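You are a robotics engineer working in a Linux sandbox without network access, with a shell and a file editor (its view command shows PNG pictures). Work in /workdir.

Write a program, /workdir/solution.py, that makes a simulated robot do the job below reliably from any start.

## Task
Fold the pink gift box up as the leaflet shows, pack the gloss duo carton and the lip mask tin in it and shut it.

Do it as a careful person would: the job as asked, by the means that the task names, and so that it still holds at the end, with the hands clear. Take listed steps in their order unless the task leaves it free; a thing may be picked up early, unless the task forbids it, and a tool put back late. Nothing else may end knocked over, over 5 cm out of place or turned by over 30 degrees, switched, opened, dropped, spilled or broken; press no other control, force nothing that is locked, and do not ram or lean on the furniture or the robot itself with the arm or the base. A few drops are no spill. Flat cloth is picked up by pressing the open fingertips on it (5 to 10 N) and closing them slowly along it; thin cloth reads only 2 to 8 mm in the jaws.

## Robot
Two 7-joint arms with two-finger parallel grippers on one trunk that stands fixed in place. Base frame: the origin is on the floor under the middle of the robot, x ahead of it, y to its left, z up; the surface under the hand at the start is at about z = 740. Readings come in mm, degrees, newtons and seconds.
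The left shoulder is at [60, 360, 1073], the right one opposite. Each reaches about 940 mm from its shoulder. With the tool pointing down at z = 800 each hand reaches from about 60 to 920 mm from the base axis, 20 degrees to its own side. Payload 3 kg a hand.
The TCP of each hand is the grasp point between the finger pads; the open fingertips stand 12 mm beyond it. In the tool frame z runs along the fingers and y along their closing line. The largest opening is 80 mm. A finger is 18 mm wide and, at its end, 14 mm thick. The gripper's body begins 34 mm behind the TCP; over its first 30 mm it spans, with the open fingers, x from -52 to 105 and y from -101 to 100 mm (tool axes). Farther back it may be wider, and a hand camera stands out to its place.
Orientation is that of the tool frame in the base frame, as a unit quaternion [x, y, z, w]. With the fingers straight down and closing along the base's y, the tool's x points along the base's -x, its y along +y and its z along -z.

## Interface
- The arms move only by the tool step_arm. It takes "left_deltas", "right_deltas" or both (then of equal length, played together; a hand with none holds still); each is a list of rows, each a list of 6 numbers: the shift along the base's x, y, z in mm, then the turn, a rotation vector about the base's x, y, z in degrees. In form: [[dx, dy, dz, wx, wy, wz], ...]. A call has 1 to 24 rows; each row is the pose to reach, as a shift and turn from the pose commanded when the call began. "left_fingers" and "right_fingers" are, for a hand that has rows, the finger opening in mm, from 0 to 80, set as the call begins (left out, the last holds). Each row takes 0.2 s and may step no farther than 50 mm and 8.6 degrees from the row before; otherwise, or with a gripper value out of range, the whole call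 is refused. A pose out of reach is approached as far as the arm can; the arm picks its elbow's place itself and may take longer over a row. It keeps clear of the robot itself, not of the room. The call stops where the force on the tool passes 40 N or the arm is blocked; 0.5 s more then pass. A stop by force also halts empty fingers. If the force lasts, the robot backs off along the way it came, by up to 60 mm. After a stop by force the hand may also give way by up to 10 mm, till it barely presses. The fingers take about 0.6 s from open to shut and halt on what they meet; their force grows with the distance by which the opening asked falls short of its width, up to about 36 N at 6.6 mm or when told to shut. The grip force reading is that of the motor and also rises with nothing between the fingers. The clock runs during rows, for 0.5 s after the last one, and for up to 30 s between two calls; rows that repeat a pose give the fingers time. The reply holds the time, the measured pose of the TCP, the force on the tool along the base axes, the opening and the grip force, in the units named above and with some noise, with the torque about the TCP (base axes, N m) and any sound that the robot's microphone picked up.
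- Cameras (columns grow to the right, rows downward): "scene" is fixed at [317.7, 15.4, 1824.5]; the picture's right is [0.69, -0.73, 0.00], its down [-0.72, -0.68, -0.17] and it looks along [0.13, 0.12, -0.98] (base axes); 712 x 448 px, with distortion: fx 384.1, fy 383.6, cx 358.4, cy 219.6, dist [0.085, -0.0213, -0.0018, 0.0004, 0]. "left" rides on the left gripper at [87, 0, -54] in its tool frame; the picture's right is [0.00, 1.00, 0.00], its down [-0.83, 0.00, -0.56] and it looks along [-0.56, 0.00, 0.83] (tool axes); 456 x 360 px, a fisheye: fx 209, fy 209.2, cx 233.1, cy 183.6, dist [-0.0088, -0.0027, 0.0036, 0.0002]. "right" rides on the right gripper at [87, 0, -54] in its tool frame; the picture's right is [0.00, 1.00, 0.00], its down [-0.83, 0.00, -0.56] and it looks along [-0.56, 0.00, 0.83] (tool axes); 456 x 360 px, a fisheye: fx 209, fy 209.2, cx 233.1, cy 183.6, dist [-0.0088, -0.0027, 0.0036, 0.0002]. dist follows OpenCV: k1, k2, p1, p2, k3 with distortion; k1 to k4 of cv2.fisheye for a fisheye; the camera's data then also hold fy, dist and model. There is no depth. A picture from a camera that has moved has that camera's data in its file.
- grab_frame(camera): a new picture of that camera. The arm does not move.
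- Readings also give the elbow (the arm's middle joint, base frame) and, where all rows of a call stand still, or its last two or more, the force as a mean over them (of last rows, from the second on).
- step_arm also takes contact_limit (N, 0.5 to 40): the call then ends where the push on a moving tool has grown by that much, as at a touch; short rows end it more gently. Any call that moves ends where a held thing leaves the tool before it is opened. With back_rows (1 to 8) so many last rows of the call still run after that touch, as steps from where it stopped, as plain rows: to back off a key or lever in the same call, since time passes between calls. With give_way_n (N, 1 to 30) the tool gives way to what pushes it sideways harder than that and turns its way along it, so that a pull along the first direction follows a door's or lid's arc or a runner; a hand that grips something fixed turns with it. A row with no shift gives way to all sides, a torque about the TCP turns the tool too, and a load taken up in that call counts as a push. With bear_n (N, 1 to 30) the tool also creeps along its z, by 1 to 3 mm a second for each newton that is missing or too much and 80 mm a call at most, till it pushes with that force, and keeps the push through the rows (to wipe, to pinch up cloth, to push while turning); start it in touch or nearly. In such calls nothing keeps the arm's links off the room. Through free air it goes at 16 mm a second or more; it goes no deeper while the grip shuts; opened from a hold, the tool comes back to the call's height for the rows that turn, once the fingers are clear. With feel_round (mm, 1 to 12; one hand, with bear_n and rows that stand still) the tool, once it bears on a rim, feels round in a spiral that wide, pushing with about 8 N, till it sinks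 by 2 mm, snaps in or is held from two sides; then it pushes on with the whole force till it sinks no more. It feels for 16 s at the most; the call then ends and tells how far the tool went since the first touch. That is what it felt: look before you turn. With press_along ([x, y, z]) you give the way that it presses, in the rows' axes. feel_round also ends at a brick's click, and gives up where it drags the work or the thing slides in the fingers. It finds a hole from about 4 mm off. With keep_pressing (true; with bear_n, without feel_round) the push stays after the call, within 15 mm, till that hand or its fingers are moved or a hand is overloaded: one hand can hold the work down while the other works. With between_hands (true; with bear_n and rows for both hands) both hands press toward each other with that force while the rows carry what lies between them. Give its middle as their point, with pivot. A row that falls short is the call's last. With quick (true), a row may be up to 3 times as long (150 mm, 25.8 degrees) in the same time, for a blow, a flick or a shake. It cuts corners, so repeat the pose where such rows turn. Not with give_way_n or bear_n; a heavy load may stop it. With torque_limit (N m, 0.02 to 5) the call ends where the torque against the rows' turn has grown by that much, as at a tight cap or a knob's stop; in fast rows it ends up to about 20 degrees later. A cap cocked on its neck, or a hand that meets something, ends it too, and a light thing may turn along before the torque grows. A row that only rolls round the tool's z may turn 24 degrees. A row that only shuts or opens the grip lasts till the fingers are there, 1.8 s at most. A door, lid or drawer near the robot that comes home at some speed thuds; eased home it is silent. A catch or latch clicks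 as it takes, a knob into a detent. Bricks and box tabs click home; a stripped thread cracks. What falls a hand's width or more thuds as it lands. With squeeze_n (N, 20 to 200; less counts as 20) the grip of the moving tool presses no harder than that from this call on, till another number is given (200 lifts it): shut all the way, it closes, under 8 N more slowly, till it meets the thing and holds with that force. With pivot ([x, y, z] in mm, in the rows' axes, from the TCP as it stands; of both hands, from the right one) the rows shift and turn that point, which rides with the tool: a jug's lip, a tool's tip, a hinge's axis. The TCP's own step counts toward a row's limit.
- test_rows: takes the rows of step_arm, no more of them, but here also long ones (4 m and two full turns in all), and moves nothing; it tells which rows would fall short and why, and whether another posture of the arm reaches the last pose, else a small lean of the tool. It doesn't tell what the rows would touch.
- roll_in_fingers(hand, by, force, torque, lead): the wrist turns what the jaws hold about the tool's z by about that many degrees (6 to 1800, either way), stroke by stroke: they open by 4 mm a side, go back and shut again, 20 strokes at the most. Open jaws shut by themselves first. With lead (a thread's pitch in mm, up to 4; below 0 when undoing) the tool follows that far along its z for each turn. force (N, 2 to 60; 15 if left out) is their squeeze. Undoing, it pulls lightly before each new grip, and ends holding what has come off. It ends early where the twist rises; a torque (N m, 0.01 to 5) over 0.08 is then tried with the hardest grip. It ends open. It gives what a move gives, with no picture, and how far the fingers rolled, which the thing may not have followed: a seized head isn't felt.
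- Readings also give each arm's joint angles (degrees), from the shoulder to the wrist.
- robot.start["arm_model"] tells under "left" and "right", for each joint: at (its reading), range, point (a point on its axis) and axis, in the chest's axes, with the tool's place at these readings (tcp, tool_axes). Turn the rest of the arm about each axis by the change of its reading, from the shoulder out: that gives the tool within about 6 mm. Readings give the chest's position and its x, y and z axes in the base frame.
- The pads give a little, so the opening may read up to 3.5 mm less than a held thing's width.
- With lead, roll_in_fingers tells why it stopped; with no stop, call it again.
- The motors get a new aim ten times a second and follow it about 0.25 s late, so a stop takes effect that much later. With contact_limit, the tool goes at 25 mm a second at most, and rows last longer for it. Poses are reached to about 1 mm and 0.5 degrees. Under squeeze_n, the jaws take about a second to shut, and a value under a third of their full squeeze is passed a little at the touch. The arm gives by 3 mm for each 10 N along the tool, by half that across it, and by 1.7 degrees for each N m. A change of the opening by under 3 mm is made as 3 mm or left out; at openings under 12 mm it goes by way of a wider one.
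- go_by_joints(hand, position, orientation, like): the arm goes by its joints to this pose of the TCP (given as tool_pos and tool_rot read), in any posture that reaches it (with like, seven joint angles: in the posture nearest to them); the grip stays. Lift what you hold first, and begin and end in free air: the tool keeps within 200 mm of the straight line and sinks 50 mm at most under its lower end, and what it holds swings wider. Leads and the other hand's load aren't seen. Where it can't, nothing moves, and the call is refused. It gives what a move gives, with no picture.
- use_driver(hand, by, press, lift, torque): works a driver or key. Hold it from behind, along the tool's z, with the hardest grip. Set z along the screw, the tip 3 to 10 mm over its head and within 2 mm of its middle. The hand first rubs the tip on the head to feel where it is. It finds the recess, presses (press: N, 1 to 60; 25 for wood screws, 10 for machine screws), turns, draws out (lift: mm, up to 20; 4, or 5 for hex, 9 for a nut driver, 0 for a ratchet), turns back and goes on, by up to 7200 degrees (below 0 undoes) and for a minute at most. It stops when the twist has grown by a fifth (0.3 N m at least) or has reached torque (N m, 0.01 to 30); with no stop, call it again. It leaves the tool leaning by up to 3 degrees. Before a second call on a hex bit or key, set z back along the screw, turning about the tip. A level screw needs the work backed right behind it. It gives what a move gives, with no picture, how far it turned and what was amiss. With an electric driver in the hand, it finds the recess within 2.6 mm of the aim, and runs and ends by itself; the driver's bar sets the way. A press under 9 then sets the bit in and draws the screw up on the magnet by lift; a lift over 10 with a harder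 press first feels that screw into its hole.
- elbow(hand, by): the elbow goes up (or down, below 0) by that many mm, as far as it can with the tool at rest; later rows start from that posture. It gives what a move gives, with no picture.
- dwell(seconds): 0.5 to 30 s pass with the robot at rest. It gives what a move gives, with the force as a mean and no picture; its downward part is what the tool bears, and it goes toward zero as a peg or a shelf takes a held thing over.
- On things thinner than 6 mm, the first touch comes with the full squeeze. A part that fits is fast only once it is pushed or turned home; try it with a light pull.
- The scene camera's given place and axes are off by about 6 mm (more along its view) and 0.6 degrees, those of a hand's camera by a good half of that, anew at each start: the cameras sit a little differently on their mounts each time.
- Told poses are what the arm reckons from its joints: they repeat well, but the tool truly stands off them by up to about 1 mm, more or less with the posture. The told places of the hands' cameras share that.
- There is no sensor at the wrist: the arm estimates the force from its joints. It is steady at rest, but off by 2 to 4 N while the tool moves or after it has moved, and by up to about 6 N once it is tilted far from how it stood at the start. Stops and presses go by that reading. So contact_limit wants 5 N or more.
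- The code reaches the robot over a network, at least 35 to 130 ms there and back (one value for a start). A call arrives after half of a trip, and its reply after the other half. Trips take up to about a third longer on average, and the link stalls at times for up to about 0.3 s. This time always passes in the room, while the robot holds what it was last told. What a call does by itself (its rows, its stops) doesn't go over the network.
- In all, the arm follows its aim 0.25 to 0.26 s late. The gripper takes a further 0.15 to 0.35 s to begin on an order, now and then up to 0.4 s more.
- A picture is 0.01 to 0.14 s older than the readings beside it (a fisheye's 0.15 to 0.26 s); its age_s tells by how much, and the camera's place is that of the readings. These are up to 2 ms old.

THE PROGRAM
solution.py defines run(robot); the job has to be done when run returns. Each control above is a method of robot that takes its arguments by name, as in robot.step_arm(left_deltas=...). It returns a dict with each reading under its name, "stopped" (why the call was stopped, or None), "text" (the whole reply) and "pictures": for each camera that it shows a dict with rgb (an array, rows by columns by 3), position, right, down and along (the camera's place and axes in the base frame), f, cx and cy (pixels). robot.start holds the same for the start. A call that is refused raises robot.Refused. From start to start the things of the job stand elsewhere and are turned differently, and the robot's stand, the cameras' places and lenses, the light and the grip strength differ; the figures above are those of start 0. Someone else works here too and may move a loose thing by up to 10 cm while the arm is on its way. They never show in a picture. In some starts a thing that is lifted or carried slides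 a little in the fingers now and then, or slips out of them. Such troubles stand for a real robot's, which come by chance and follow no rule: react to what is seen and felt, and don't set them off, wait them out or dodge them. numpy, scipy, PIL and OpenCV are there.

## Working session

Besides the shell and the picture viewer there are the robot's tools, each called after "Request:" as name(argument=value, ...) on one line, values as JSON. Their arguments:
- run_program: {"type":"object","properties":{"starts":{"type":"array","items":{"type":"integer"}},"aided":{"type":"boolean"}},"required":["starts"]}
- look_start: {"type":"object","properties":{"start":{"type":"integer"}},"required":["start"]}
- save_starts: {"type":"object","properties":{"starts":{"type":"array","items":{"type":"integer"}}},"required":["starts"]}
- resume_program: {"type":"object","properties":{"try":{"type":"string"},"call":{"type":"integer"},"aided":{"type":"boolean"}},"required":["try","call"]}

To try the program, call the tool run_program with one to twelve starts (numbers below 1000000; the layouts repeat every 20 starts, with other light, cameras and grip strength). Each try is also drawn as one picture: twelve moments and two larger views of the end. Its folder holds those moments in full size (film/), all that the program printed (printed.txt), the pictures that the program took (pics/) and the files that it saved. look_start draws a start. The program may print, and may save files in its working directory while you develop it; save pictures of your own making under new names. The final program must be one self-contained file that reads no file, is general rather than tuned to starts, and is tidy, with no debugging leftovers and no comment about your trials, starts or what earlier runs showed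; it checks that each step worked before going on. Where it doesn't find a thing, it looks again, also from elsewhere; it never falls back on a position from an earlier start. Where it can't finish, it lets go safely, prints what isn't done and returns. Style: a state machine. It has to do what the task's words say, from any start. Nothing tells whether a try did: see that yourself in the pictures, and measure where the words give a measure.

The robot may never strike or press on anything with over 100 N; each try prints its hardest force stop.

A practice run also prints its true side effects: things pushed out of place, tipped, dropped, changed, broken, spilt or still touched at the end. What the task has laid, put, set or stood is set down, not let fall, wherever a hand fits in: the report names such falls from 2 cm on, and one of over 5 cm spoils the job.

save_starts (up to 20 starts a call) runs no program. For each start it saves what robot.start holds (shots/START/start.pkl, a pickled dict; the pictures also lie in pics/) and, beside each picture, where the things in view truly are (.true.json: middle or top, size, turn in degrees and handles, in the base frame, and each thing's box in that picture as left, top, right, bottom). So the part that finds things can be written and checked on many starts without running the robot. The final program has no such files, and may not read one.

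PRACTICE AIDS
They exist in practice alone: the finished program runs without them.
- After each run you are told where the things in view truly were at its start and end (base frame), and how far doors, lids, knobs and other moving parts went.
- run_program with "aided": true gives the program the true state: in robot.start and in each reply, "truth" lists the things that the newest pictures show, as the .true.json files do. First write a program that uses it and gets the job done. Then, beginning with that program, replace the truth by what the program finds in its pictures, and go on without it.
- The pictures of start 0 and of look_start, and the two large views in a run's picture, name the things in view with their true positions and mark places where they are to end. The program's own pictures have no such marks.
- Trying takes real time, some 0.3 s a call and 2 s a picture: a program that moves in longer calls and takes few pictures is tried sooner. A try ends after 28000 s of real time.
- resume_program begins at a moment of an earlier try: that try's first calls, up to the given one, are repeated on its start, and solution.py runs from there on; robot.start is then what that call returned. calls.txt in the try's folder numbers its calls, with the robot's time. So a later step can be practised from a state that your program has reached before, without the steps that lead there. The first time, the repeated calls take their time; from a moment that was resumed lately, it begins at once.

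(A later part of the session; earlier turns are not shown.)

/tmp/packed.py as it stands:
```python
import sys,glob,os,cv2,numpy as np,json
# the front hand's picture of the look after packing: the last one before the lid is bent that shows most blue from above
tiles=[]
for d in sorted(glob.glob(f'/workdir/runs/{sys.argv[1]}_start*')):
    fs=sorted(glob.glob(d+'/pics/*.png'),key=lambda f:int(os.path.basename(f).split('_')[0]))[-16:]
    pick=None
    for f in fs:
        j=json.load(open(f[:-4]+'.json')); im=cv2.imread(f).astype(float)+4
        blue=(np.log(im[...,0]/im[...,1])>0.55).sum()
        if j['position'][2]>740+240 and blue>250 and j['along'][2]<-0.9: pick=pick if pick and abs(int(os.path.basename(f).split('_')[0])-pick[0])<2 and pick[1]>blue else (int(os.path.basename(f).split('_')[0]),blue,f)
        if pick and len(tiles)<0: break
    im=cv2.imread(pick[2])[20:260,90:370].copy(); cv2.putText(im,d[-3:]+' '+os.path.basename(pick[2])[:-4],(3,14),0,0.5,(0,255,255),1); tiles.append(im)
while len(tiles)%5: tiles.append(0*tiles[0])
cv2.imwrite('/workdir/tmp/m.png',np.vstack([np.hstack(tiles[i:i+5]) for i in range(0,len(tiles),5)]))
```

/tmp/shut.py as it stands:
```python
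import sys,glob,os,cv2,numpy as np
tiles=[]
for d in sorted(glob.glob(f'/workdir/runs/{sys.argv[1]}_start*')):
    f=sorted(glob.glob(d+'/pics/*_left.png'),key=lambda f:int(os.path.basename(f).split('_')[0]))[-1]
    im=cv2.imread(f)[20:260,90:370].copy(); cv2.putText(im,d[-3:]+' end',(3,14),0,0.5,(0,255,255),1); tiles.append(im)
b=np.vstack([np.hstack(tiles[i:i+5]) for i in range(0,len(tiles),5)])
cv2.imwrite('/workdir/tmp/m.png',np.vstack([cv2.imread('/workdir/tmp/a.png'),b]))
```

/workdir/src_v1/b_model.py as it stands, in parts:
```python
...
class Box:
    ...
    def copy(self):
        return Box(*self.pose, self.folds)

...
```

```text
truly, at the start (base frame, mm): pink gift box middle [526.0, -79.0, 741.0], turned -18.0 degrees; gloss duo carton middle [588.0, 311.0, 749.0], turned 159.0 degrees; pink gift box inside top [527.0, -77.0, 743.0], turned -18.0 degrees; lip mask tin middle [579.0, -392.0, 749.0], turned -109.0 degrees; pink gift box inner wall middle [479.0, -227.0, 741.0], turned to 0.0 degrees (shut 90.0, open 0.0); pink gift box wall top middle [487.0, -202.0, 741.0], turned to -0.0 degrees (shut 90.0, open 0.0); pink gift box front wall middle [494.0, -178.0, 741.0], turned to -0.0 degrees (shut 90.0, open 0.0); pink gift box left lid wing middle [490.0, 150.0, 741.0], turned to 0.0 degrees (shut 90.0, open 0.0); pink gift box left back ear middle [449.0, 55.0, 741.0], turned to 0.0 degrees (shut 90.0, open 0.0); pink gift box lid middle [588.0, 115.0, 741.0], turned to 0.0 degrees (shut 90.0, open 0.0); pink gift box back wall middle [558.0, 21.0, 741.0], turned to -0.0 degrees (shut 90.0, open 0.0); pink gift box left front ear middle [385.0, -145.0, 741.0], turned to -0.0 degrees (shut 90.0, open 0.0); pink gift box right front ear middle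 [602.0, -215.0, 741.0], turned to -0.0 degrees (shut 90.0, open 0.0); pink gift box lid flap middle [617.0, 205.0, 741.0], turned to 0.0 degrees (shut 90.0, open 0.0); pink gift box left side middle [418.0, -44.0, 741.0], turned to 0.0 degrees (shut 90.0, open 0.0); pink gift box right lid wing middle [689.0, 86.0, 741.0], turned to 0.0 degrees (shut 90.0, open 0.0)
truly, at the end (base frame, mm): pink gift box inside top [575.0, -173.0, 743.0], turned 0.0 degrees; pink gift box wall top middle [575.0, -254.0, 786.0], turned to 95.0 degrees (shut 90.0, open 0.0); pink gift box front wall middle [575.0, -257.0, 764.0], turned to 89.4 degrees (shut 90.0, open 0.0); pink gift box inner wall middle [575.0, -250.0, 764.0], turned to 84.1 degrees (shut 90.0, open 0.0); pink gift box lid flap middle [575.0, -245.0, 764.0], turned to 85.4 degrees (shut 90.0, open 0.0); pink gift box lid middle [575.0, -168.0, 785.0], turned to 94.1 degrees (shut 90.0, open 0.0); pink gift box right side middle [666.0, -175.0, 764.0], turned to 89.8 degrees (shut 90.0, open 0.0); pink gift box left lid wing middle [488.0, -171.0, 767.0], turned to 92.1 degrees (shut 90.0, open 0.0); pink gift box left side middle [483.0, -175.0, 764.0], turned to 89.8 degrees (shut 90.0, open 0.0); pink gift box back wall middle [575.0, -92.0, 764.0], turned to 87.3 degrees (shut 90.0, open 0.0); gift box leaflet middle [894.0, 74.0, 873.0], turned -83.0 degrees; dishtowel middle [774.0, 576.0, 759.0], its own corners [[747.0, 661.0, 743.0], [668.0, 503.0, 743.0], [862.0, 485.0, 743.0], [810.0, 712.0, 743.0]], 31% lying open
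truly, parts that move: pink gift box inner wall turns from 90 (shut) to 0 (open) degrees: 0 at the start, -3.2 to 108.2 on the way, 84.1 at the end; pink gift box wall top turns from 90 (shut) to 0 (open) degrees: -0 at the start, -0 to 135.6 on the way, 95 at the end; pink gift box front wall turns from 90 (shut) to 0 (open) degrees: -0 at the start, -0.1 to 90.6 on the way, 89.4 at the end; pink gift box left lid wing turns from 90 (shut) to 0 (open) degrees: 0 at the start, 0 to 159.8 on the way, 92.1 at the end; pink gift box left back ear turns from 90 (shut) to 0 (open) degrees: 0 at the start, -20.6 to 147.8 on the way, 89.4 at the end; pink gift box lid turns from 90 (shut) to 0 (open) degrees: 0 at the start, -0.5 to 94.1 on the way, 94.1 at the end; pink gift box back wall turns from 90 (shut) to 0 (open) degrees: -0 at the start, -1.3 to 90.5 on the way, 87.3 at the end; pink gift box left front ear turns from 90 (shut) to 0 (open) degrees: -0 at the start, -20.3 to 150.8 on the way, 89.6 at the end

start 324: the program ran to its end; ended at 711 s after 418 calls; force stops 0; side effects: none; picture: runs/107_start324/film.png
truly, at the start (base frame, mm): pink gift box middle [461.0, 20.0, 741.0], turned 175.0 degrees; gloss duo carton middle [407.0, 338.0, 749.0], turned 87.0 degrees; pink gift box inside top [461.0, 18.0, 743.0], turned 175.0 degrees; lip mask tin middle [455.0, -369.0, 749.0], turned -78.0 degrees; gift box leaflet middle [817.0, 95.0, 873.0], turned -72.0 degrees; pink gift box left front ear middle [584.0, 117.0, 741.0], turned to -0.0 degrees (shut 90.0, open 0.0); pink gift box inner wall middle [474.0, 175.0, 741.0], turned to 0.0 degrees (shut 90.0, open 0.0); pink gift box left lid wing middle [548.0, -194.0, 741.0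], turned to 0.0 degrees (shut 90.0, open 0.0); pink gift box wall top middle [472.0, 149.0, 741.0], turned to -0.0 degrees (shut 90.0, open 0.0); pink gift box left back ear middle [566.0, -93.0, 741.0], turned to 0.0 degrees (shut 90.0, open 0.0); pink gift box lid middle [444.0, -183.0, 741.0], turned to 0.0 degrees (shut 90.0, open 0.0); pink gift box back wall middle [452.0, -84.0, 741.0], turned to -0.0 degrees (shut 90.0, open 0.0); pink gift box front wall middle [470.0, 124.0, 741.0], turned to -0.0 degrees (shut 90.0, open 0.0); pink gift box lid flap middle [436.0, -277.0, 741.0], turned to 0.0 degrees (shut 90.0, open 0.0); pink gift box left side middle [575.0, 10.0, 741.0], turned to 0.0 degrees (shut 90.0, open 0.0); pink gift box right lid wing middle [340.0, -177.0, 741.0], turned to 0.0 degrees (shut 90.0, open 0.0)
truly, at the end (base frame, mm): pink gift box inside top [528.0, 175.0, 743.0], turned -179.0 degrees; pink gift box wall top middle [526.0, 255.0, 786.0], turned to 94.9 degrees (shut 90.0, open 0.0); pink gift box front wall middle [526.0, 259.0, 764.0], turned to 89.4 degrees (shut 90.0, open 0.0); pink gift box inner wall middle [527.0, 251.0, 764.0], turned to 84.2 degrees (shut 90.0, open 0.0); pink gift box lid flap middle [527.0, 247.0, 764.0], turned to 85.3 degrees (shut 90.0, open 0.0); pink gift box lid middle [529.0, 170.0, 784.0], turned to 94.2 degrees (shut 90.0, open 0.0); pink gift box left side middle [620.0, 179.0, 764.0], turned to 89.8 degrees (shut 90.0, open 0.0); pink gift box right lid wing middle [442.0, 170.0, 767.0], turned to 91.7 degrees (shut 90.0, open 0.0); pink gift box right side middle [437.0, 175.0, 764.0], turned to 89.8 degrees (shut 90.0, open 0.0); pink gift box back wall middle [530.0, 94.0, 764.0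], turned to 87.3 degrees (shut 90.0, open 0.0); dishtowel middle [674.0, 626.0, 759.0], its own corners [[647.0, 711.0, 743.0], [567.0, 553.0, 743.0], [762.0, 535.0, 743.0], [710.0, 762.0, 743.0]], 31% lying open; gift box leaflet middle [817.0, 95.0, 873.0], turned -72.0 degrees
truly, parts that move: pink gift box left front ear turns from 90 (shut) to 0 (open) degrees: -0 at the start, -17.7 to 147 on the way, 89.6 at the end; pink gift box inner wall turns from 90 (shut) to 0 (open) degrees: 0 at the start, -4.4 to 109 on the way, 84.2 at the end; pink gift box left lid wing turns from 90 (shut) to 0 (open) degrees: 0 at the start, 0 to 165.6 on the way, 95.4 at the end; pink gift box wall top turns from 90 (shut) to 0 (open) degrees: -0 at the start, -0 to 136.3 on the way, 94.9 at the end; pink gift box left back ear turns from 90 (shut) to 0 (open) degrees: 0 at the start, -18 to 146.1 on the way, 89.4 at the end; pink gift box lid turns from 90 (shut) to 0 (open) degrees: 0 at the start, -0.5 to 94.2 on the way, 94.2 at the end; pink gift box back wall turns from 90 (shut) to 0 (open) degrees: -0 at the start, -3.6 to 90.5 on the way, 87.3 at the end; pink gift box front wall turns from 90 (shut) to 0 (open) degrees: -0 at the start, -0.1 to 90.6 on the way, 89.4 at the end

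start 325: the program ran to its end; ended at 749 s after 462 calls; force stops 3, the hardest at 40 N; side effects: none; picture: runs/107_start325/film.png
truly, at the start (base frame, mm): pink gift box middle [474.0, 166.0, 741.0], turned 179.0 degrees; gloss duo carton middle [440.0, 441.0, 749.0], turned -19.0 degrees; pink gift box inside top [473.0, 164.0, 743.0], turned 179.0 degrees; lip mask tin middle [425.0, -233.0, 749.0], turned -98.0 degrees; pink gift box inner wall middle [477.0, 322.0, 741.0], turned to 0.0 degrees (shut 90.0, open 0.0); pink gift box wall top middle [476.0, 296.0, 741.0], turned to -0.0 degrees (shut 90.0, open 0.0); pink gift box lid middle [469.0, -37.0, 741.0], turned to 0.0 degrees (shut 90.0, open 0.0); pink gift box front wall middle [476.0, 270.0, 741.0], turned to -0.0 degrees (shut 90.0, open 0.0); pink gift box lid flap middle [467.0, -132.0, 741.0], turned to 0.0 degrees (shut 90.0, open 0.0); pink gift box left lid wing middle [573.0, -42.0, 741.0], turned to 0.0 degrees (shut 90.0, open 0.0); pink gift box right front ear middle [362.0, 275.0, 741.0], turned to -0.0 degrees (shut 90.0, open 0.0); pink gift box back wall middle [471.0, 62.0, 741.0], turned to -0.0 degrees (shut 90.0, open 0.0); pink gift box right lid wing middle [365.0, -38.0, 741.0], turned to 0.0 degrees (shut 90.0, open 0.0); pink gift box left front ear middle [590.0, 270.0, 741.0], turned to -0.0 degrees (shut 90.0, open 0.0); pink gift box left back ear middle [585.0, 60.0, 741.0], turned to 0.0 degrees (shut 90.0, open 0.0); pink gift box right back ear middle [357.0, 65.0, 741.0], turned to 0.0 degrees (shut 90.0, open 0.0)
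truly, at the end (base frame, mm): pink gift box inside top [545.0, 172.0, 743.0], turned 180.0 degrees; pink gift box wall top middle [545.0, 253.0, 786.0], turned to 94.9 degrees (shut 90.0, open 0.0); pink gift box front wall middle [545.0, 256.0, 764.0], turned to 89.4 degrees (shut 90.0, open 0.0); pink gift box inner wall middle [545.0, 249.0, 764.0], turned to 84.1 degrees (shut 90.0, open 0.0); pink gift box lid flap middle [545.0, 244.0, 763.0], turned to 85.0 degrees (shut 90.0, open 0.0); pink gift box lid middle [545.0, 167.0, 784.0], turned to 94.6 degrees (shut 90.0, open 0.0); pink gift box left side middle [637.0, 174.0, 764.0], turned to 89.8 degrees (shut 90.0, open 0.0); pink gift box right lid wing middle [459.0, 170.0, 767.0], turned to 92.4 degrees (shut 90.0, open 0.0); pink gift box right side middle [453.0, 174.0, 764.0], turned to 89.8 degrees (shut 90.0, open 0.0); gift box leaflet middle [801.0, 163.0, 873.0], turned -88.0 degrees; pink gift box back wall middle [545.0, 91.0, 764.0], turned to 87.3 degrees (shut 90.0, open 0.0); dishtowel middle [674.0, 726.0, 759.0], its own corners [[647.0, 811.0, 743.0], [567.0, 653.0, 743.0], [762.0, 635.0, 743.0], [710.0, 862.0, 743.0]], 31% lying open
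truly, parts that move: pink gift box inner wall turns from 90 (shut) to 0 (open) degrees: 0 at the start, -2.3 to 108.6 on the way, 84.1 at the end; pink gift box wall top turns from 90 (shut) to 0 (open) degrees: -0 at the start, -0 to 134.6 on the way, 94.9 at the end; pink gift box lid turns from 90 (shut) to 0 (open) degrees: 0 at the start, -0.5 to 94.6 on the way, 94.6 at the end; pink gift box front wall turns from 90 (shut) to 0 (open) degrees: -0 at the start, -0.1 to 90.5 on the way, 89.4 at the end; pink gift box lid flap turns from 90 (shut) to 0 (open) degrees: 0 at the start, 0 to 95.8 on the way, 85 at the end; pink gift box left lid wing turns from 90 (shut) to 0 (open) degrees: 0 at the start, 0 to 164.4 on the way, 94.6 at the end; pink gift box right front ear turns from 90 (shut) to 0 (open) degrees: -0 at the start, -20 to 148.5 on the way, 89.6 at the end; pink gift box back wall turns from 90 (shut) to 0 (open) degrees: -0 at the start, -1.9 to 90.5 on the way, 87.3 at the end
Trouble at 'start_sides': the arm stopped in row 4 (left hand): the force on the tool passed its limit at 40 N (the readings are from after the stop); the commanded pose is now the measured one
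Trouble at 'start_sides': the arm stopped in row 13 (left hand): the force on the tool passed its limit at 40 N (the readings are from after the stop); the commanded pose is now the measured one
Trouble at 'start_sides': the arm stopped in row 13 (left hand): the force on the tool passed its limit at 40 N (the readings are from after the stop); the commanded pose is now the measured one

start 326: the program ran to its end; ended at 771 s after 466 calls; force stops 0; side effects: none; picture: runs/107_start326/film.png
truly, at the start (base frame, mm): pink gift box middle [612.0, -70.0, 741.0], turned 28.0 degrees; gloss duo carton middle [612.0, 358.0, 749.0], turned 161.0 degrees; pink gift box inside top [611.0, -69.0, 743.0], turned 28.0 degrees; lip mask tin middle [535.0, -373.0, 749.0], turned -109.0 degrees; pink gift box left front ear middle [563.0, -219.0, 741.0], turned to -0.0 degrees (shut 90.0, open 0.0); pink gift box inner wall middle [686.0, -207.0, 741.0], turned to 0.0 degrees (shut 90.0, open 0.0); pink gift box wall top middle [674.0, -185.0, 741.0], turned to -0.0 degrees (shut 90.0, open 0.0); pink gift box front wall middle [662.0, -162.0, 741.0], turned to -0.0 degrees (shut 90.0, open 0.0); pink gift box right lid wing middle [606.0, 161.0, 741.0], turned to 0.0 degrees (shut 90.0, open 0.0); pink gift box lid flap middle [471.0, 192.0, 741.0], turned to 0.0 degrees (shut 90.0, open 0.0); pink gift box left side middle [512.0, -125.0, 741.0], turned to 0.0 degrees (shut 90.0, open 0.0); pink gift box lid middle [516.0, 108.0, 741.0], turned to 0.0 degrees (shut 90.0, open 0.0); pink gift box right back ear middle [663.0, 75.0, 741.0], turned to 0.0 degrees (shut 90.0, open 0.0); pink gift box right front ear middle [763.0, -110.0,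 741.0], turned to -0.0 degrees (shut 90.0, open 0.0); pink gift box back wall middle [563.0, 21.0, 741.0], turned to -0.0 degrees (shut 90.0, open 0.0); gift box leaflet middle [901.0, 99.0, 873.0], turned -95.0 degrees
truly, at the end (base frame, mm): pink gift box inside top [575.0, -174.0, 743.0], turned 0.0 degrees; pink gift box wall top middle [575.0, -254.0, 786.0], turned to 94.9 degrees (shut 90.0, open 0.0); pink gift box front wall middle [575.0, -258.0, 764.0], turned to 89.4 degrees (shut 90.0, open 0.0); pink gift box inner wall middle [575.0, -250.0, 764.0], turned to 84.1 degrees (shut 90.0, open 0.0); pink gift box lid flap middle [575.0, -246.0, 763.0], turned to 84.8 degrees (shut 90.0, open 0.0); pink gift box lid middle [575.0, -169.0, 784.0], turned to 94.7 degrees (shut 90.0, open 0.0); pink gift box right side middle [666.0, -176.0, 764.0], turned to 89.8 degrees (shut 90.0, open 0.0); pink gift box left side middle [483.0, -176.0, 764.0], turned to 89.8 degrees (shut 90.0, open 0.0); pink gift box left lid wing middle [488.0, -171.0, 766.0], turned to 91.0 degrees (shut 90.0, open 0.0); pink gift box back wall middle [575.0, -93.0, 764.0], turned to 87.3 degrees (shut 90.0, open 0.0); gift box leaflet middle [901.0, 99.0, 873.0], turned -95.0 degrees; dishtowel middle [774.0, 626.0, 759.0], its own corners [[747.0, 711.0, 743.0], [667.0, 553.0, 743.0], [862.0, 535.0, 743.0], [810.0, 762.0, 743.0]], 31% lying open
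truly, parts that move: pink gift box left front ear turns from 90 (shut) to 0 (open) degrees: -0 at the start, -24.7 to 148.2 on the way, 89.6 at the end; pink gift box inner wall turns from 90 (shut) to 0 (open) degrees: 0 at the start, -3.8 to 108.2 on the way, 84.1 at the end; pink gift box wall top turns from 90 (shut) to 0 (open) degrees: -0 at the start, -0 to 137.9 on the way, 94.9 at the end; pink gift box front wall turns from 90 (shut) to 0 (open) degrees: -0 at the start, -0.1 to 90.6 on the way, 89.4 at the end; pink gift box right lid wing turns from 90 (shut) to 0 (open) degrees: 0 at the start, 0 to 165.4 on the way, 95.5 at the end; pink gift box lid flap turns from 90 (shut) to 0 (open) degrees: 0 at the start, 0 to 97.8 on the way, 84.8 at the end; pink gift box left side turns from 90 (shut) to 0 (open) degrees: 0 at the start, 0 to 147 on the way, 89.8 at the end; pink gift box lid turns from 90 (shut) to 0 (open) degrees: 0 at the start, -0.5 to 94.7 on the way, 94.7 at the end

start 327: the program ran to its end; ended at 737 s after 437 calls; force stops 0; side effects: none; picture: runs/107_start327/film.png
truly, at the start (base frame, mm): pink gift box middle [613.0, -3.0, 741.0], turned -13.0 degrees; gloss duo carton middle [491.0, 360.0, 749.0], turned -19.0 degrees; pink gift box inside top [613.0, -2.0, 743.0], turned -13.0 degrees; lip mask tin middle [582.0, -324.0, 749.0], turned -105.0 degrees; pink gift box left lid wing middle [558.0, 221.0, 741.0], turned to 0.0 degrees (shut 90.0, open 0.0); pink gift box lid middle [658.0, 195.0, 741.0], turned to 0.0 degrees (shut 90.0, open 0.0); pink gift box lid flap middle [680.0, 287.0, 741.0], turned to 0.0 degrees (shut 90.0, open 0.0); pink gift box inner wall middle [578.0, -155.0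, 741.0], turned to 0.0 degrees (shut 90.0, open 0.0); pink gift box left front ear middle [477.0, -81.0, 741.0], turned to -0.0 degrees (shut 90.0, open 0.0); pink gift box wall top middle [583.0, -130.0, 741.0], turned to -0.0 degrees (shut 90.0, open 0.0); pink gift box front wall middle [589.0, -105.0, 741.0], turned to -0.0 degrees (shut 90.0, open 0.0); pink gift box back wall middle [636.0, 98.0, 741.0], turned to -0.0 degrees (shut 90.0, open 0.0); pink gift box left back ear middle [525.0, 123.0, 741.0], turned to 0.0 degrees (shut 90.0, open 0.0); pink gift box right lid wing middle [761.0, 174.0, 741.0], turned to 0.0 degrees (shut 90.0, open 0.0); pink gift box left side middle [501.0, 23.0, 741.0], turned to 0.0 degrees (shut 90.0, open 0.0); pink gift box right back ear middle [747.0, 72.0, 741.0], turned to 0.0 degrees (shut 90.0, open 0.0)
truly, at the end (base frame, mm): pink gift box inside top [576.0, -171.0, 743.0], turned 0.0 degrees; pink gift box wall top middle [576.0, -251.0, 786.0], turned to 94.9 degrees (shut 90.0, open 0.0); pink gift box front wall middle [576.0, -255.0, 764.0], turned to 89.4 degrees (shut 90.0, open 0.0); pink gift box inner wall middle [576.0, -247.0, 764.0], turned to 84.1 degrees (shut 90.0, open 0.0); pink gift box lid flap middle [576.0, -243.0, 762.0], turned to 84.4 degrees (shut 90.0, open 0.0); pink gift box lid middle [576.0, -166.0, 783.0], turned to 95.1 degrees (shut 90.0, open 0.0); pink gift box right side middle [668.0, -173.0, 764.0], turned to 89.8 degrees (shut 90.0, open 0.0); pink gift box left side middle [485.0, -173.0, 764.0], turned to 89.8 degrees (shut 90.0, open 0.0); pink gift box left lid wing middle [490.0, -168.0, 766.0], turned to 91.7 degrees (shut 90.0, open 0.0); pink gift box back wall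 middle [576.0, -90.0, 764.0], turned to 87.4 degrees (shut 90.0, open 0.0); gift box leaflet middle [922.0, 87.0, 873.0], turned -108.0 degrees
truly, parts that move: pink gift box left lid wing turns from 90 (shut) to 0 (open) degrees: 0 at the start, 0 to 159.3 on the way, 91.7 at the end; pink gift box lid turns from 90 (shut) to 0 (open) degrees: 0 at the start, -0.4 to 95.1 on the way, 95.1 at the end; pink gift box lid flap turns from 90 (shut) to 0 (open) degrees: 0 at the start, 0 to 97 on the way, 84.4 at the end; pink gift box inner wall turns from 90 (shut) to 0 (open) degrees: 0 at the start, -3.4 to 108.7 on the way, 84.1 at the end; pink gift box left front ear turns from 90 (shut) to 0 (open) degrees: -0 at the start, -23.3 to 150 on the way, 89.6 at the end; pink gift box wall top turns from 90 (shut) to 0 (open) degrees: -0 at the start, -0 to 134.6 on the way, 94.9 at the end; pink gift box front wall turns from 90 (shut) to 0 (open) degrees: -0 at the start, -0.1 to 90.6 on the way, 89.4 at the end; pink gift box back wall turns from 90 (shut) to 0 (open) degrees: -0 at the start, -2.3 to 90.5 on the way, 87.4 at the end

start 328: the program ran to its end; ended at 765 s after 445 calls; force stops 0; side effects: none; picture: runs/107_start328/film.png
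truly, at the start (base frame, mm): pink gift box middle [497.0, -68.0, 741.0], turned 146.0 degrees; gloss duo carton middle [466.0, 305.0, 749.0], turned -9.0 degrees; pink gift box inside top [496.0, -70.0, 743.0], turned 146.0 degrees; lip mask tin middle [434.0, -423.0, 749.0], turned -82.0 degrees; pink gift box inner wall middle [584.0, 60.0, 741.0], turned to 0.0 degrees (shut 90.0, open 0.0); pink gift box wall top middle [570.0, 39.0, 741.0], turned to -0.0 degrees (shut 90.0, open 0.0); pink gift box right front ear middle [462.0, 84.0, 741.0], turned to -0.0 degrees (shut 90.0, open 0.0); pink gift box front wall middle [555.0, 18.0, 741.0], turned to -0.0 degrees (shut 90.0, open 0.0); pink gift box left back ear middle [533.0, -218.0, 741.0], turned to 0.0 degrees (shut 90.0, open 0.0); pink gift box left lid wing middle [467.0, -297.0, 741.0], turned to 0.0 degrees (shut 90.0, open 0.0); pink gift box back wall middle [438.0, -155.0, 741.0], turned to -0.0 degrees (shut 90.0, open 0.0); pink gift box lid middle [382.0, -237.0, 741.0], turned to 0.0 degrees (shut 90.0, open 0.0); pink gift box left front ear middle [651.0, -44.0, 741.0], turned to -0.0 degrees (shut 90.0, open 0.0); pink gift box right side middle [402.0, -4.0, 741.0], turned to 0.0 degrees (shut 90.0, open 0.0); pink gift box left side middle [591.0, -132.0, 741.0], turned to 0.0 degrees (shut 90.0, open 0.0); pink gift box lid flap middle [329.0, -315.0, 741.0], turned to 0.0 degrees (shut 90.0, open 0.0)
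truly, at the end (base frame, mm): pink gift box inside top [521.0, 175.0, 743.0], turned -179.0 degrees; pink gift box wall top middle [519.0, 256.0, 786.0], turned to 94.9 degrees (shut 90.0, open 0.0); pink gift box front wall middle [519.0, 259.0, 764.0], turned to 89.4 degrees (shut 90.0, open 0.0); pink gift box inner wall middle [520.0, 252.0, 764.0], turned to 84.1 degrees (shut 90.0, open 0.0); pink gift box lid flap middle [520.0, 247.0, 765.0], turned to 85.6 degrees (shut 90.0, open 0.0); pink gift box lid middle [521.0, 170.0, 785.0], turned to 94.0 degrees (shut 90.0, open 0.0); pink gift box left side middle [613.0, 179.0, 764.0], turned to 89.8 degrees (shut 90.0, open 0.0); pink gift box right lid wing middle [434.0, 171.0, 767.0], turned to 90.5 degrees (shut 90.0, open 0.0); pink gift box right side middle [429.0, 175.0, 764.0], turned to 89.8 degrees (shut 90.0, open 0.0); dishtowel middle [674.0, 576.0, 759.0], its own corners [[647.0, 661.0, 743.0], [567.0, 503.0, 743.0], [762.0, 485.0, 743.0], [710.0, 712.0, 743.0]], 31% lying open; pink gift box back wall middle [523.0, 94.0, 764.0], turned to 87.3 degrees (shut 90.0, open 0.0); gift box leaflet middle [826.0, -31.0, 873.0], turned -74.0 degrees
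truly, parts that move: pink gift box inner wall turns from 90 (shut) to 0 (open) degrees: 0 at the start, -3.1 to 107.1 on the way, 84.1 at the end; pink gift box wall top turns from 90 (shut) to 0 (open) degrees: -0 at the start, -0 to 136.4 on the way, 94.9 at the end; pink gift box right front ear turns from 90 (shut) to 0 (open) degrees: -0 at the start, -22.8 to 150.2 on the way, 89.6 at the end; pink gift box front wall turns from 90 (shut) to 0 (open) degrees: -0 at the start, -0.1 to 90.6 on the way, 89.4 at the end; pink gift box left back ear turns from 90 (shut) to 0 (open) degrees: 0 at the start, -15.4 to 147.3 on the way, 89.4 at the end; pink gift box left lid wing turns from 90 (shut) to 0 (open) degrees: 0 at the start, 0 to 162.6 on the way, 93.8 at the end; pink gift box back wall turns from 90 (shut) to 0 (open) degrees: -0 at the start, -1.2 to 90.5 on the way, 87.3 at the end; pink gift box lid turns from 90 (shut) to 0 (open) degrees: 0 at the start, -0.5 to 94 on the way, 94 at the end

start 329: the program ran to its end; ended at 781 s after 448 calls; force stops 1, the hardest at 40 N; side effects: none; picture: runs/107_start329/film.png
truly, at the start (base frame, mm): pink gift box middle [502.0, 143.0, 741.0], turned 157.0 degrees; gloss duo carton middle [547.0, 485.0, 749.0], turned -95.0 degrees; pink gift box inside top [501.0, 142.0, 743.0], turned 157.0 degrees; lip mask tin middle [482.0, -210.0, 749.0], turned -79.0 degrees; pink gift box left lid wing middle [519.0, -87.0, 741.0], turned to 0.0 degrees (shut 90.0, open 0.0); pink gift box left back ear middle [567.0, 4.0, 741.0], turned to 0.0 degrees (shut 90.0, open 0.0); pink gift box inner wall middle [561.0, 287.0, 741.0], turned to 0.0 degrees (shut 90.0, open 0.0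); pink gift box left side middle [607.0, 99.0, 741.0], turned to 0.0 degrees (shut 90.0, open 0.0); pink gift box right front ear middle [437.0, 285.0, 741.0], turned to -0.0 degrees (shut 90.0, open 0.0); pink gift box wall top middle [552.0, 263.0, 741.0], turned to -0.0 degrees (shut 90.0, open 0.0); pink gift box lid middle [423.0, -45.0, 741.0], turned to 0.0 degrees (shut 90.0, open 0.0); pink gift box front wall middle [542.0, 239.0, 741.0], turned to -0.0 degrees (shut 90.0, open 0.0); pink gift box back wall middle [461.0, 47.0, 741.0], turned to -0.0 degrees (shut 90.0, open 0.0); pink gift box lid flap middle [387.0, -132.0, 741.0], turned to 0.0 degrees (shut 90.0, open 0.0); gift box leaflet middle [858.0, 173.0, 873.0], turned -85.0 degrees; pink gift box left front ear middle [648.0, 198.0, 741.0], turned to -0.0 degrees (shut 90.0, open 0.0)
truly, at the end (base frame, mm): pink gift box inside top [577.0, 179.0, 743.0], turned -179.0 degrees; pink gift box wall top middle [576.0, 259.0, 786.0], turned to 94.9 degrees (shut 90.0, open 0.0); pink gift box front wall middle [576.0, 263.0, 764.0], turned to 89.4 degrees (shut 90.0, open 0.0); pink gift box inner wall middle [576.0, 256.0, 764.0], turned to 84.2 degrees (shut 90.0, open 0.0); pink gift box lid flap middle [576.0, 251.0, 763.0], turned to 85.1 degrees (shut 90.0, open 0.0); pink gift box lid middle [578.0, 174.0, 784.0], turned to 94.5 degrees (shut 90.0, open 0.0); pink gift box left side middle [669.0, 183.0, 764.0], turned to 89.8 degrees (shut 90.0, open 0.0); pink gift box right lid wing middle [491.0, 175.0, 767.0], turned to 91.6 degrees (shut 90.0, open 0.0); pink gift box right side middle [486.0, 179.0, 764.0], turned to 89.8 degrees (shut 90.0, open 0.0); pink gift box back wall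 middle [579.0, 98.0, 764.0], turned to 87.3 degrees (shut 90.0, open 0.0); gift box leaflet middle [858.0, 173.0, 873.0], turned -85.0 degrees; dishtowel middle [724.0, 776.0, 759.0], its own corners [[697.0, 861.0, 743.0], [618.0, 703.0, 743.0], [812.0, 685.0, 743.0], [760.0, 912.0, 743.0]], 31% lying open
truly, parts that move: pink gift box left lid wing turns from 90 (shut) to 0 (open) degrees: 0 at the start, 0 to 164.9 on the way, 95 at the end; pink gift box left back ear turns from 90 (shut) to 0 (open) degrees: 0 at the start, -16.4 to 147.7 on the way, 89.4 at the end; pink gift box inner wall turns from 90 (shut) to 0 (open) degrees: 0 at the start, -3.9 to 108.8 on the way, 84.2 at the end; pink gift box left side turns from 90 (shut) to 0 (open) degrees: 0 at the start, 0 to 143.6 on the way, 89.8 at the end; pink gift box right front ear turns from 90 (shut) to 0 (open) degrees: -0 at the start, -21.9 to 147.6 on the way, 89.6 at the end; pink gift box wall top turns from 90 (shut) to 0 (open) degrees: -0 at the start, -0 to 136.4 on the way, 94.9 at the end; pink gift box lid turns from 90 (shut) to 0 (open) degrees: 0 at the start, -0.4 to 94.5 on the way, 94.5 at the end; pink gift box front wall turns from 90 (shut) to 0 (open) degrees: -0 at the start, -0.1 to 90.5 on the way, 89.4 at the end
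Trouble at 'lock_front': the arm stopped in row 4 (left hand): the force on the tool passed its limit at 40 N (the readings are from after the stop); the commanded pose is now the measured one
```

```bash
cd /workdir && ./py /tmp/packed.py 107; cp tmp/m.png tmp/a.png; ./py /tmp/shut.py 107; ls runs/107_start322 runs/107_start322/film; ls runs/107_start322/pics | tail -40; grep -n "left the tool" -B8 -A25 runs/107_start322/calls.txt | cut -c1-220
```

```text
runs/107_start322:
calls.txt
film
film.png
pics
printed.txt
solution.py

runs/107_start322/film:
00_0s.png
01_44s.png
02_67s.png
03_102s.png
04_147s.png
05_183s.png
06_264s.png
07_332s.png
08_468s.png
09_649s.png
10_724s.png
11_811s.png
443_right.json
443_right.png
445_right.json
445_right.png
449_right.json
449_right.png
453_left.json
453_left.png
455_right.json
455_right.png
462_left.json
462_left.png
463_right.json
463_right.png
466_right.json
466_right.png
468_left.json
468_left.png
469_right.json
469_right.png
472_left.json
472_left.png
473_right.json
473_right.png
483_left.json
483_left.png
484_right.json
484_right.png
487_left.json
487_left.png
489_right.json
489_right.png
499_left.json
499_left.png
500_right.json
500_right.png
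512_left.json
512_left.png
513_right.json
513_right.png
```

View /workdir/tmp/m.png

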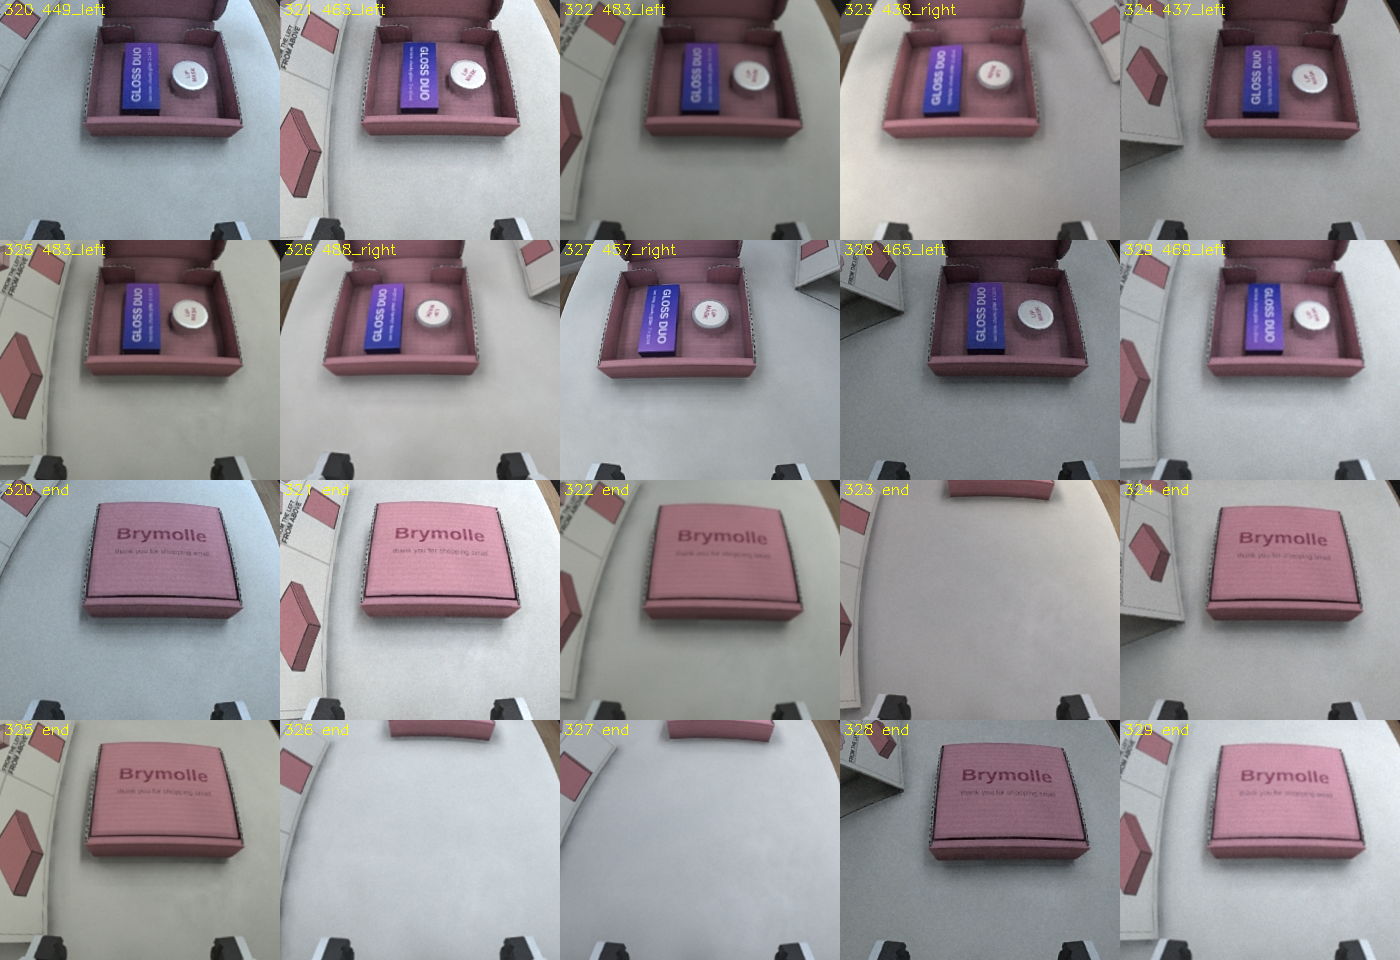

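```bash
cd /workdir && cat > /tmp/chk.py <<'E'
import glob,os,cv2,numpy as np
key=lambda f:int(os.path.basename(f).split('_')[0])
t=[]
for s in (323,326,327):
    f=sorted(glob.glob(f'/workdir/runs/107_start{s}/pics/*_right.png'),key=key)[-1]
    im=cv2.imread(f).copy(); cv2.putText(im,f'{s} end',(3,16),0,0.6,(0,255,255),1); t.append(im)
fs=[f for f in sorted(glob.glob('/workdir/runs/107_start322/pics/*.png'),key=key) if 425<=key(f)<=473]
u=[]
for f in fs:
    im=cv2.resize(cv2.imread(f),(274,216)); cv2.putText(im,'322 '+os.path.basename(f)[:-4],(3,14),0,0.5,(0,255,255),1); u.append(im)
while len(u)%5: u.append(0*u[0])
b=np.vstack([np.hstack(u[i:i+5]) for i in range(0,len(u),5)])
a=cv2.resize(np.hstack(t),(b.shape[1],360))
cv2.imwrite('/workdir/tmp/m2.png',np.vstack([a,b]))
E
./py /tmp/chk.py; sed -n 1,3p runs/107_start322/calls.txt | cut -c1-200; sed -n 385,425p runs/107_start322/calls.txt | cut -c1-200; echo; grep -n "def pack" -A75 solution.py | head -150
```

```text
1 2.2 s step_arm
2 2.4 s grab_frame
3 2.5 s grab_frame
385 674.7 s step_arm
386 677.0 s step_arm
387 679.5 s step_arm
388 680.7 s step_arm
389 682.5 s step_arm
390 686.6 s step_arm
391 686.8 s grab_frame
392 686.9 s grab_frame
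393 691.0 s step_arm
394 691.1 s grab_frame
395 692.8 s step_arm
396 692.9 s grab_frame
397 694.1 s step_arm
398 697.0 s step_arm
399 699.8 s step_arm
400 700.0 s grab_frame
401 701.2 s step_arm
402 702.3 s step_arm
403 706.0 s step_arm
404 706.1 s grab_frame
405 707.2 s step_arm
406 707.4 s grab_frame
407 709.2 s step_arm
408 710.3 s step_arm
409 712.4 s step_arm
410 714.4 s step_arm
411 715.7 s step_arm
412 720.1 s step_arm
413 720.3 s grab_frame
414 720.5 s grab_frame
415 724.5 s step_arm
416 724.7 s grab_frame
417 728.9 s step_arm
418 729.0 s grab_frame
419 729.2 s grab_frame
420 730.6 s step_arm
421 733.1 s step_arm
422 733.3 s grab_frame
423 733.5 s grab_frame
424 734.5 s step_arm
425 736.0 s step_arm

1352:    def pack(self):
1353-        """Carry each good low over the table to the tray, lift it over the wall and set it down inside."""
1354-        def stops(*points):
1355-            across = wrap(self.box.pose[2] - 90, 180)
1356-            return [(Place(self.box.world((u, v, 0))[:2], across + heading), z) for u, v, heading, z in points]
1357-
1358-        waiting = [good for good in self.goods if good.name not in self.packed]
1359-        if not waiting:
1360-            return self.bend_lid
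1361-        self.begin(self.pack, most=10)
1362-        good = waiting[0]
1363-        place = self.find_good(good)
1364-        if self.lies_clear(good, place):
1365-            self.packed.append(good.name)
1366-            self.inspect()
1367-            return self.pack
1368-        u, v, _ = self.box.local(np.r_[place.centre, TABLE_Z])
1369-        spot = self.end_of(good.hand) * good.offset, -3, good.heading
1370-        if abs(u) < SIDE_HINGE and abs(v) < END_HINGE:
1371-            self.pick(good, place, good.width + 18, good.heading)
1372-        else:
1373-            self.pick(good, place)
1374-            if good.hand == self.rear and u > -140:
1375-                self.carry(good, stops((-162, -370, 0, 14)))
1376-            self.carry(good, stops((spot[0], 162, good.heading, 14) if good.hand == self.front else (-162, -3, 0, 14)))
1377-            self.confirm([hand for hand in HANDS if hand != good.hand])
1378-        self.arms.move({good.hand: [shifted(self.arms.aims[good.hand], UP * (WALL + 2))]}, step=25)
1379-        self.check_grasp(good)
1380-        self.carry(good, stops((*spot, WALL + 16), (*spot, 22)))
1381-        self.set_down(good, 2 * HALF_CARD)
1382-        self.inspect()
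1383-        return self.pack
1384-
1385-    def bend_lid(self):
1386-        """Swing the back wall up against the ears and crease the lid over it."""
1387-        def pushing(b):
1388-            lean = 62 - b / 3
1389-            off = HALF_CARD + 9 * abs(sin(lean - 90 + b))
1390-            v, z = -END_HINGE + 130 * sin(b) - off * cos(b), WALL + 130 * cos(b) + off * sin(b)
1391-            return self.abreast(rear, (0, v, z), lean, top=0)
1392-
1393-        if self.box.folds["lid"] > 22:
1394-            return self.shut_lid
1395-        self.begin(self.bend_lid, {"back": 50, "lid": 36})
1396-        arms, rear, start = self.arms, self.rear, self.box.folds["back"] - 5
1397-        self.steady_front()
1398-        arms.move({rear: [self.behind_lid(start, 50), self.behind_lid(start)]}, {rear: 40})
1399-        swing = [self.under_lid(a) for a in np.linspace(start, 94, 10)]
1400-        arms.move({rear: swing + [pushing(b) for b in range(12, 67, 6)]}, step=15)
1401-        arms.wait(3)
1402-        way_back = [pushing(b) for b in (50, 35, 20, 5, -10)]
1403-        arms.move({rear: way_back + [self.abreast(rear, (0, -170, 200), 30)]}, step=20)
1404-        self.inspect()
1405-        return self.bend_lid
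1406-
1407-    def shut_lid(self):
1408-        """Tuck the flap in, unless it is in already, and press the lid home."""
1409-        def way_off(b):
1410-            return [shifted(self.straddle(b), self.box.axes @ shift) for shift in ((0, -6, 5), (0, -30, 80))]
1411-
1412-        folds = self.box.folds
1413-        if folds["back"] > 80 and folds["back"] + folds["lid"] > 172:
1414-            return None
1415-        if folds["lid"] < 22:
1416-            return self.bend_lid
1417-        self.begin(self.shut_lid, {"back": 88, "lid": 94, "flap": 85})
1418-        arms, rear = self.arms, self.rear
1419-        if self.flap_is_in():
1420-            arms.move({rear: way_off(80)[::-1]}, {rear: 80}, step=15)
1421-        else:
1422-            self.steady_front()
1423-            self.lower_lid()
1424-            self.tuck_flap()
1425-        arms.move({rear: [self.straddle(b) for b in (86, 89, 91)]}, step=3, settle=1)
1426-        arms.wait(5)
1427-        arms.move({rear: way_off(91)}, step=15)
```

View /workdir/tmp/m2.png

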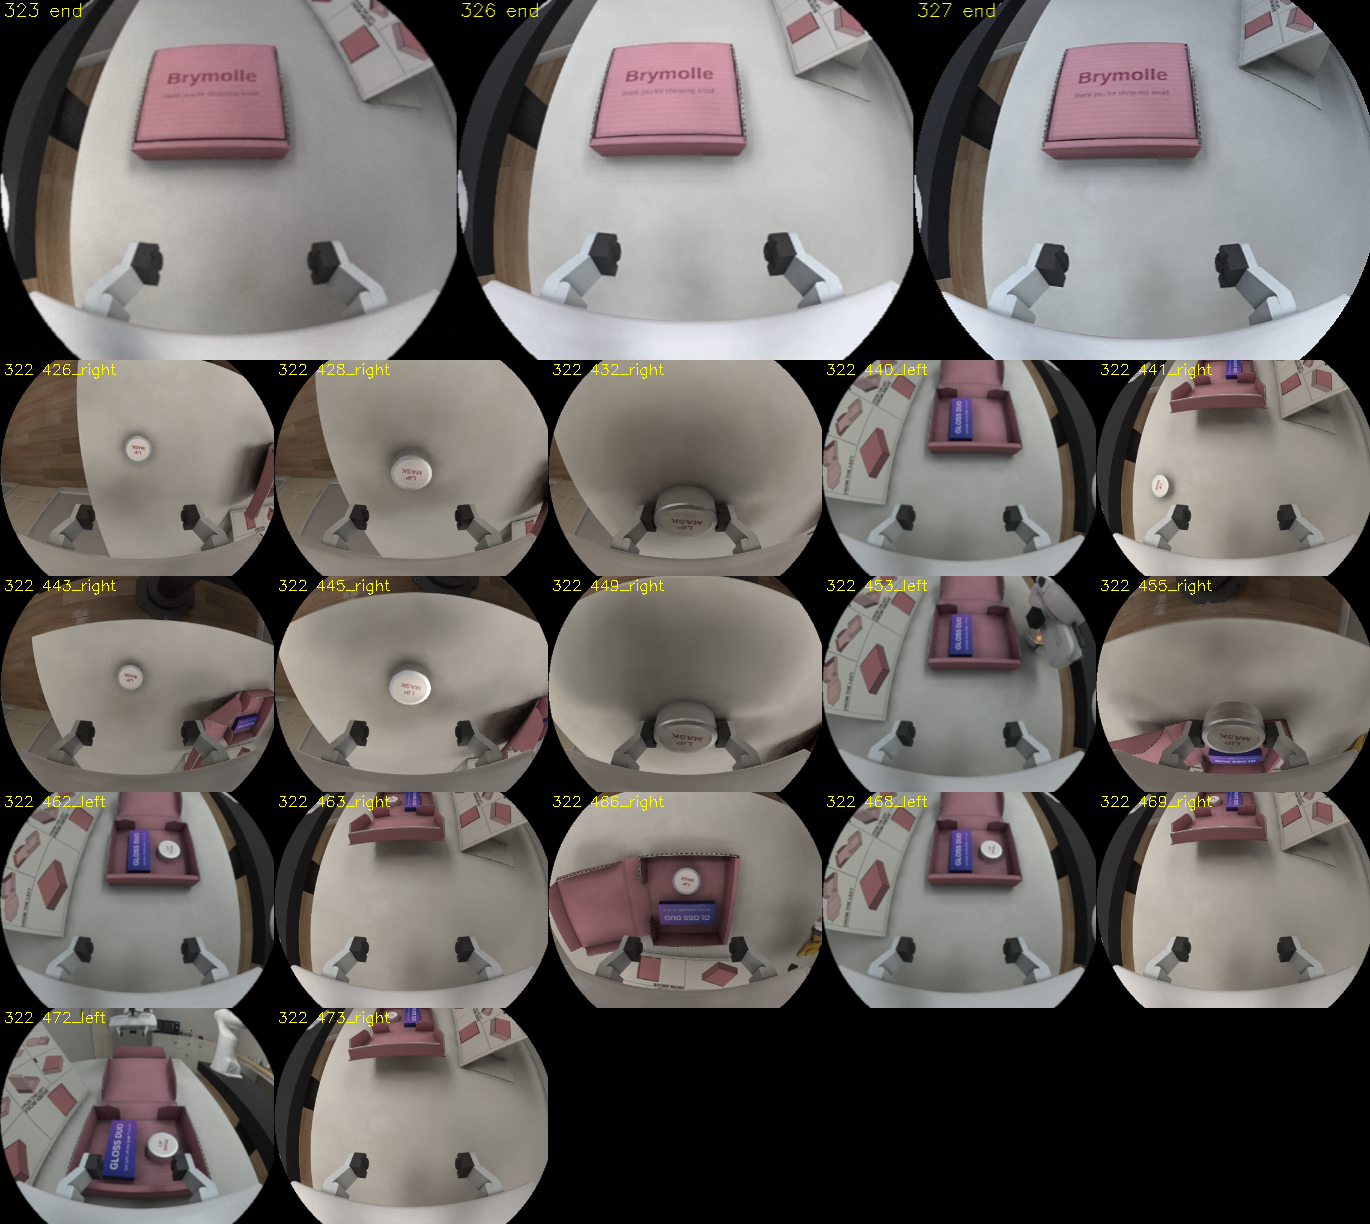

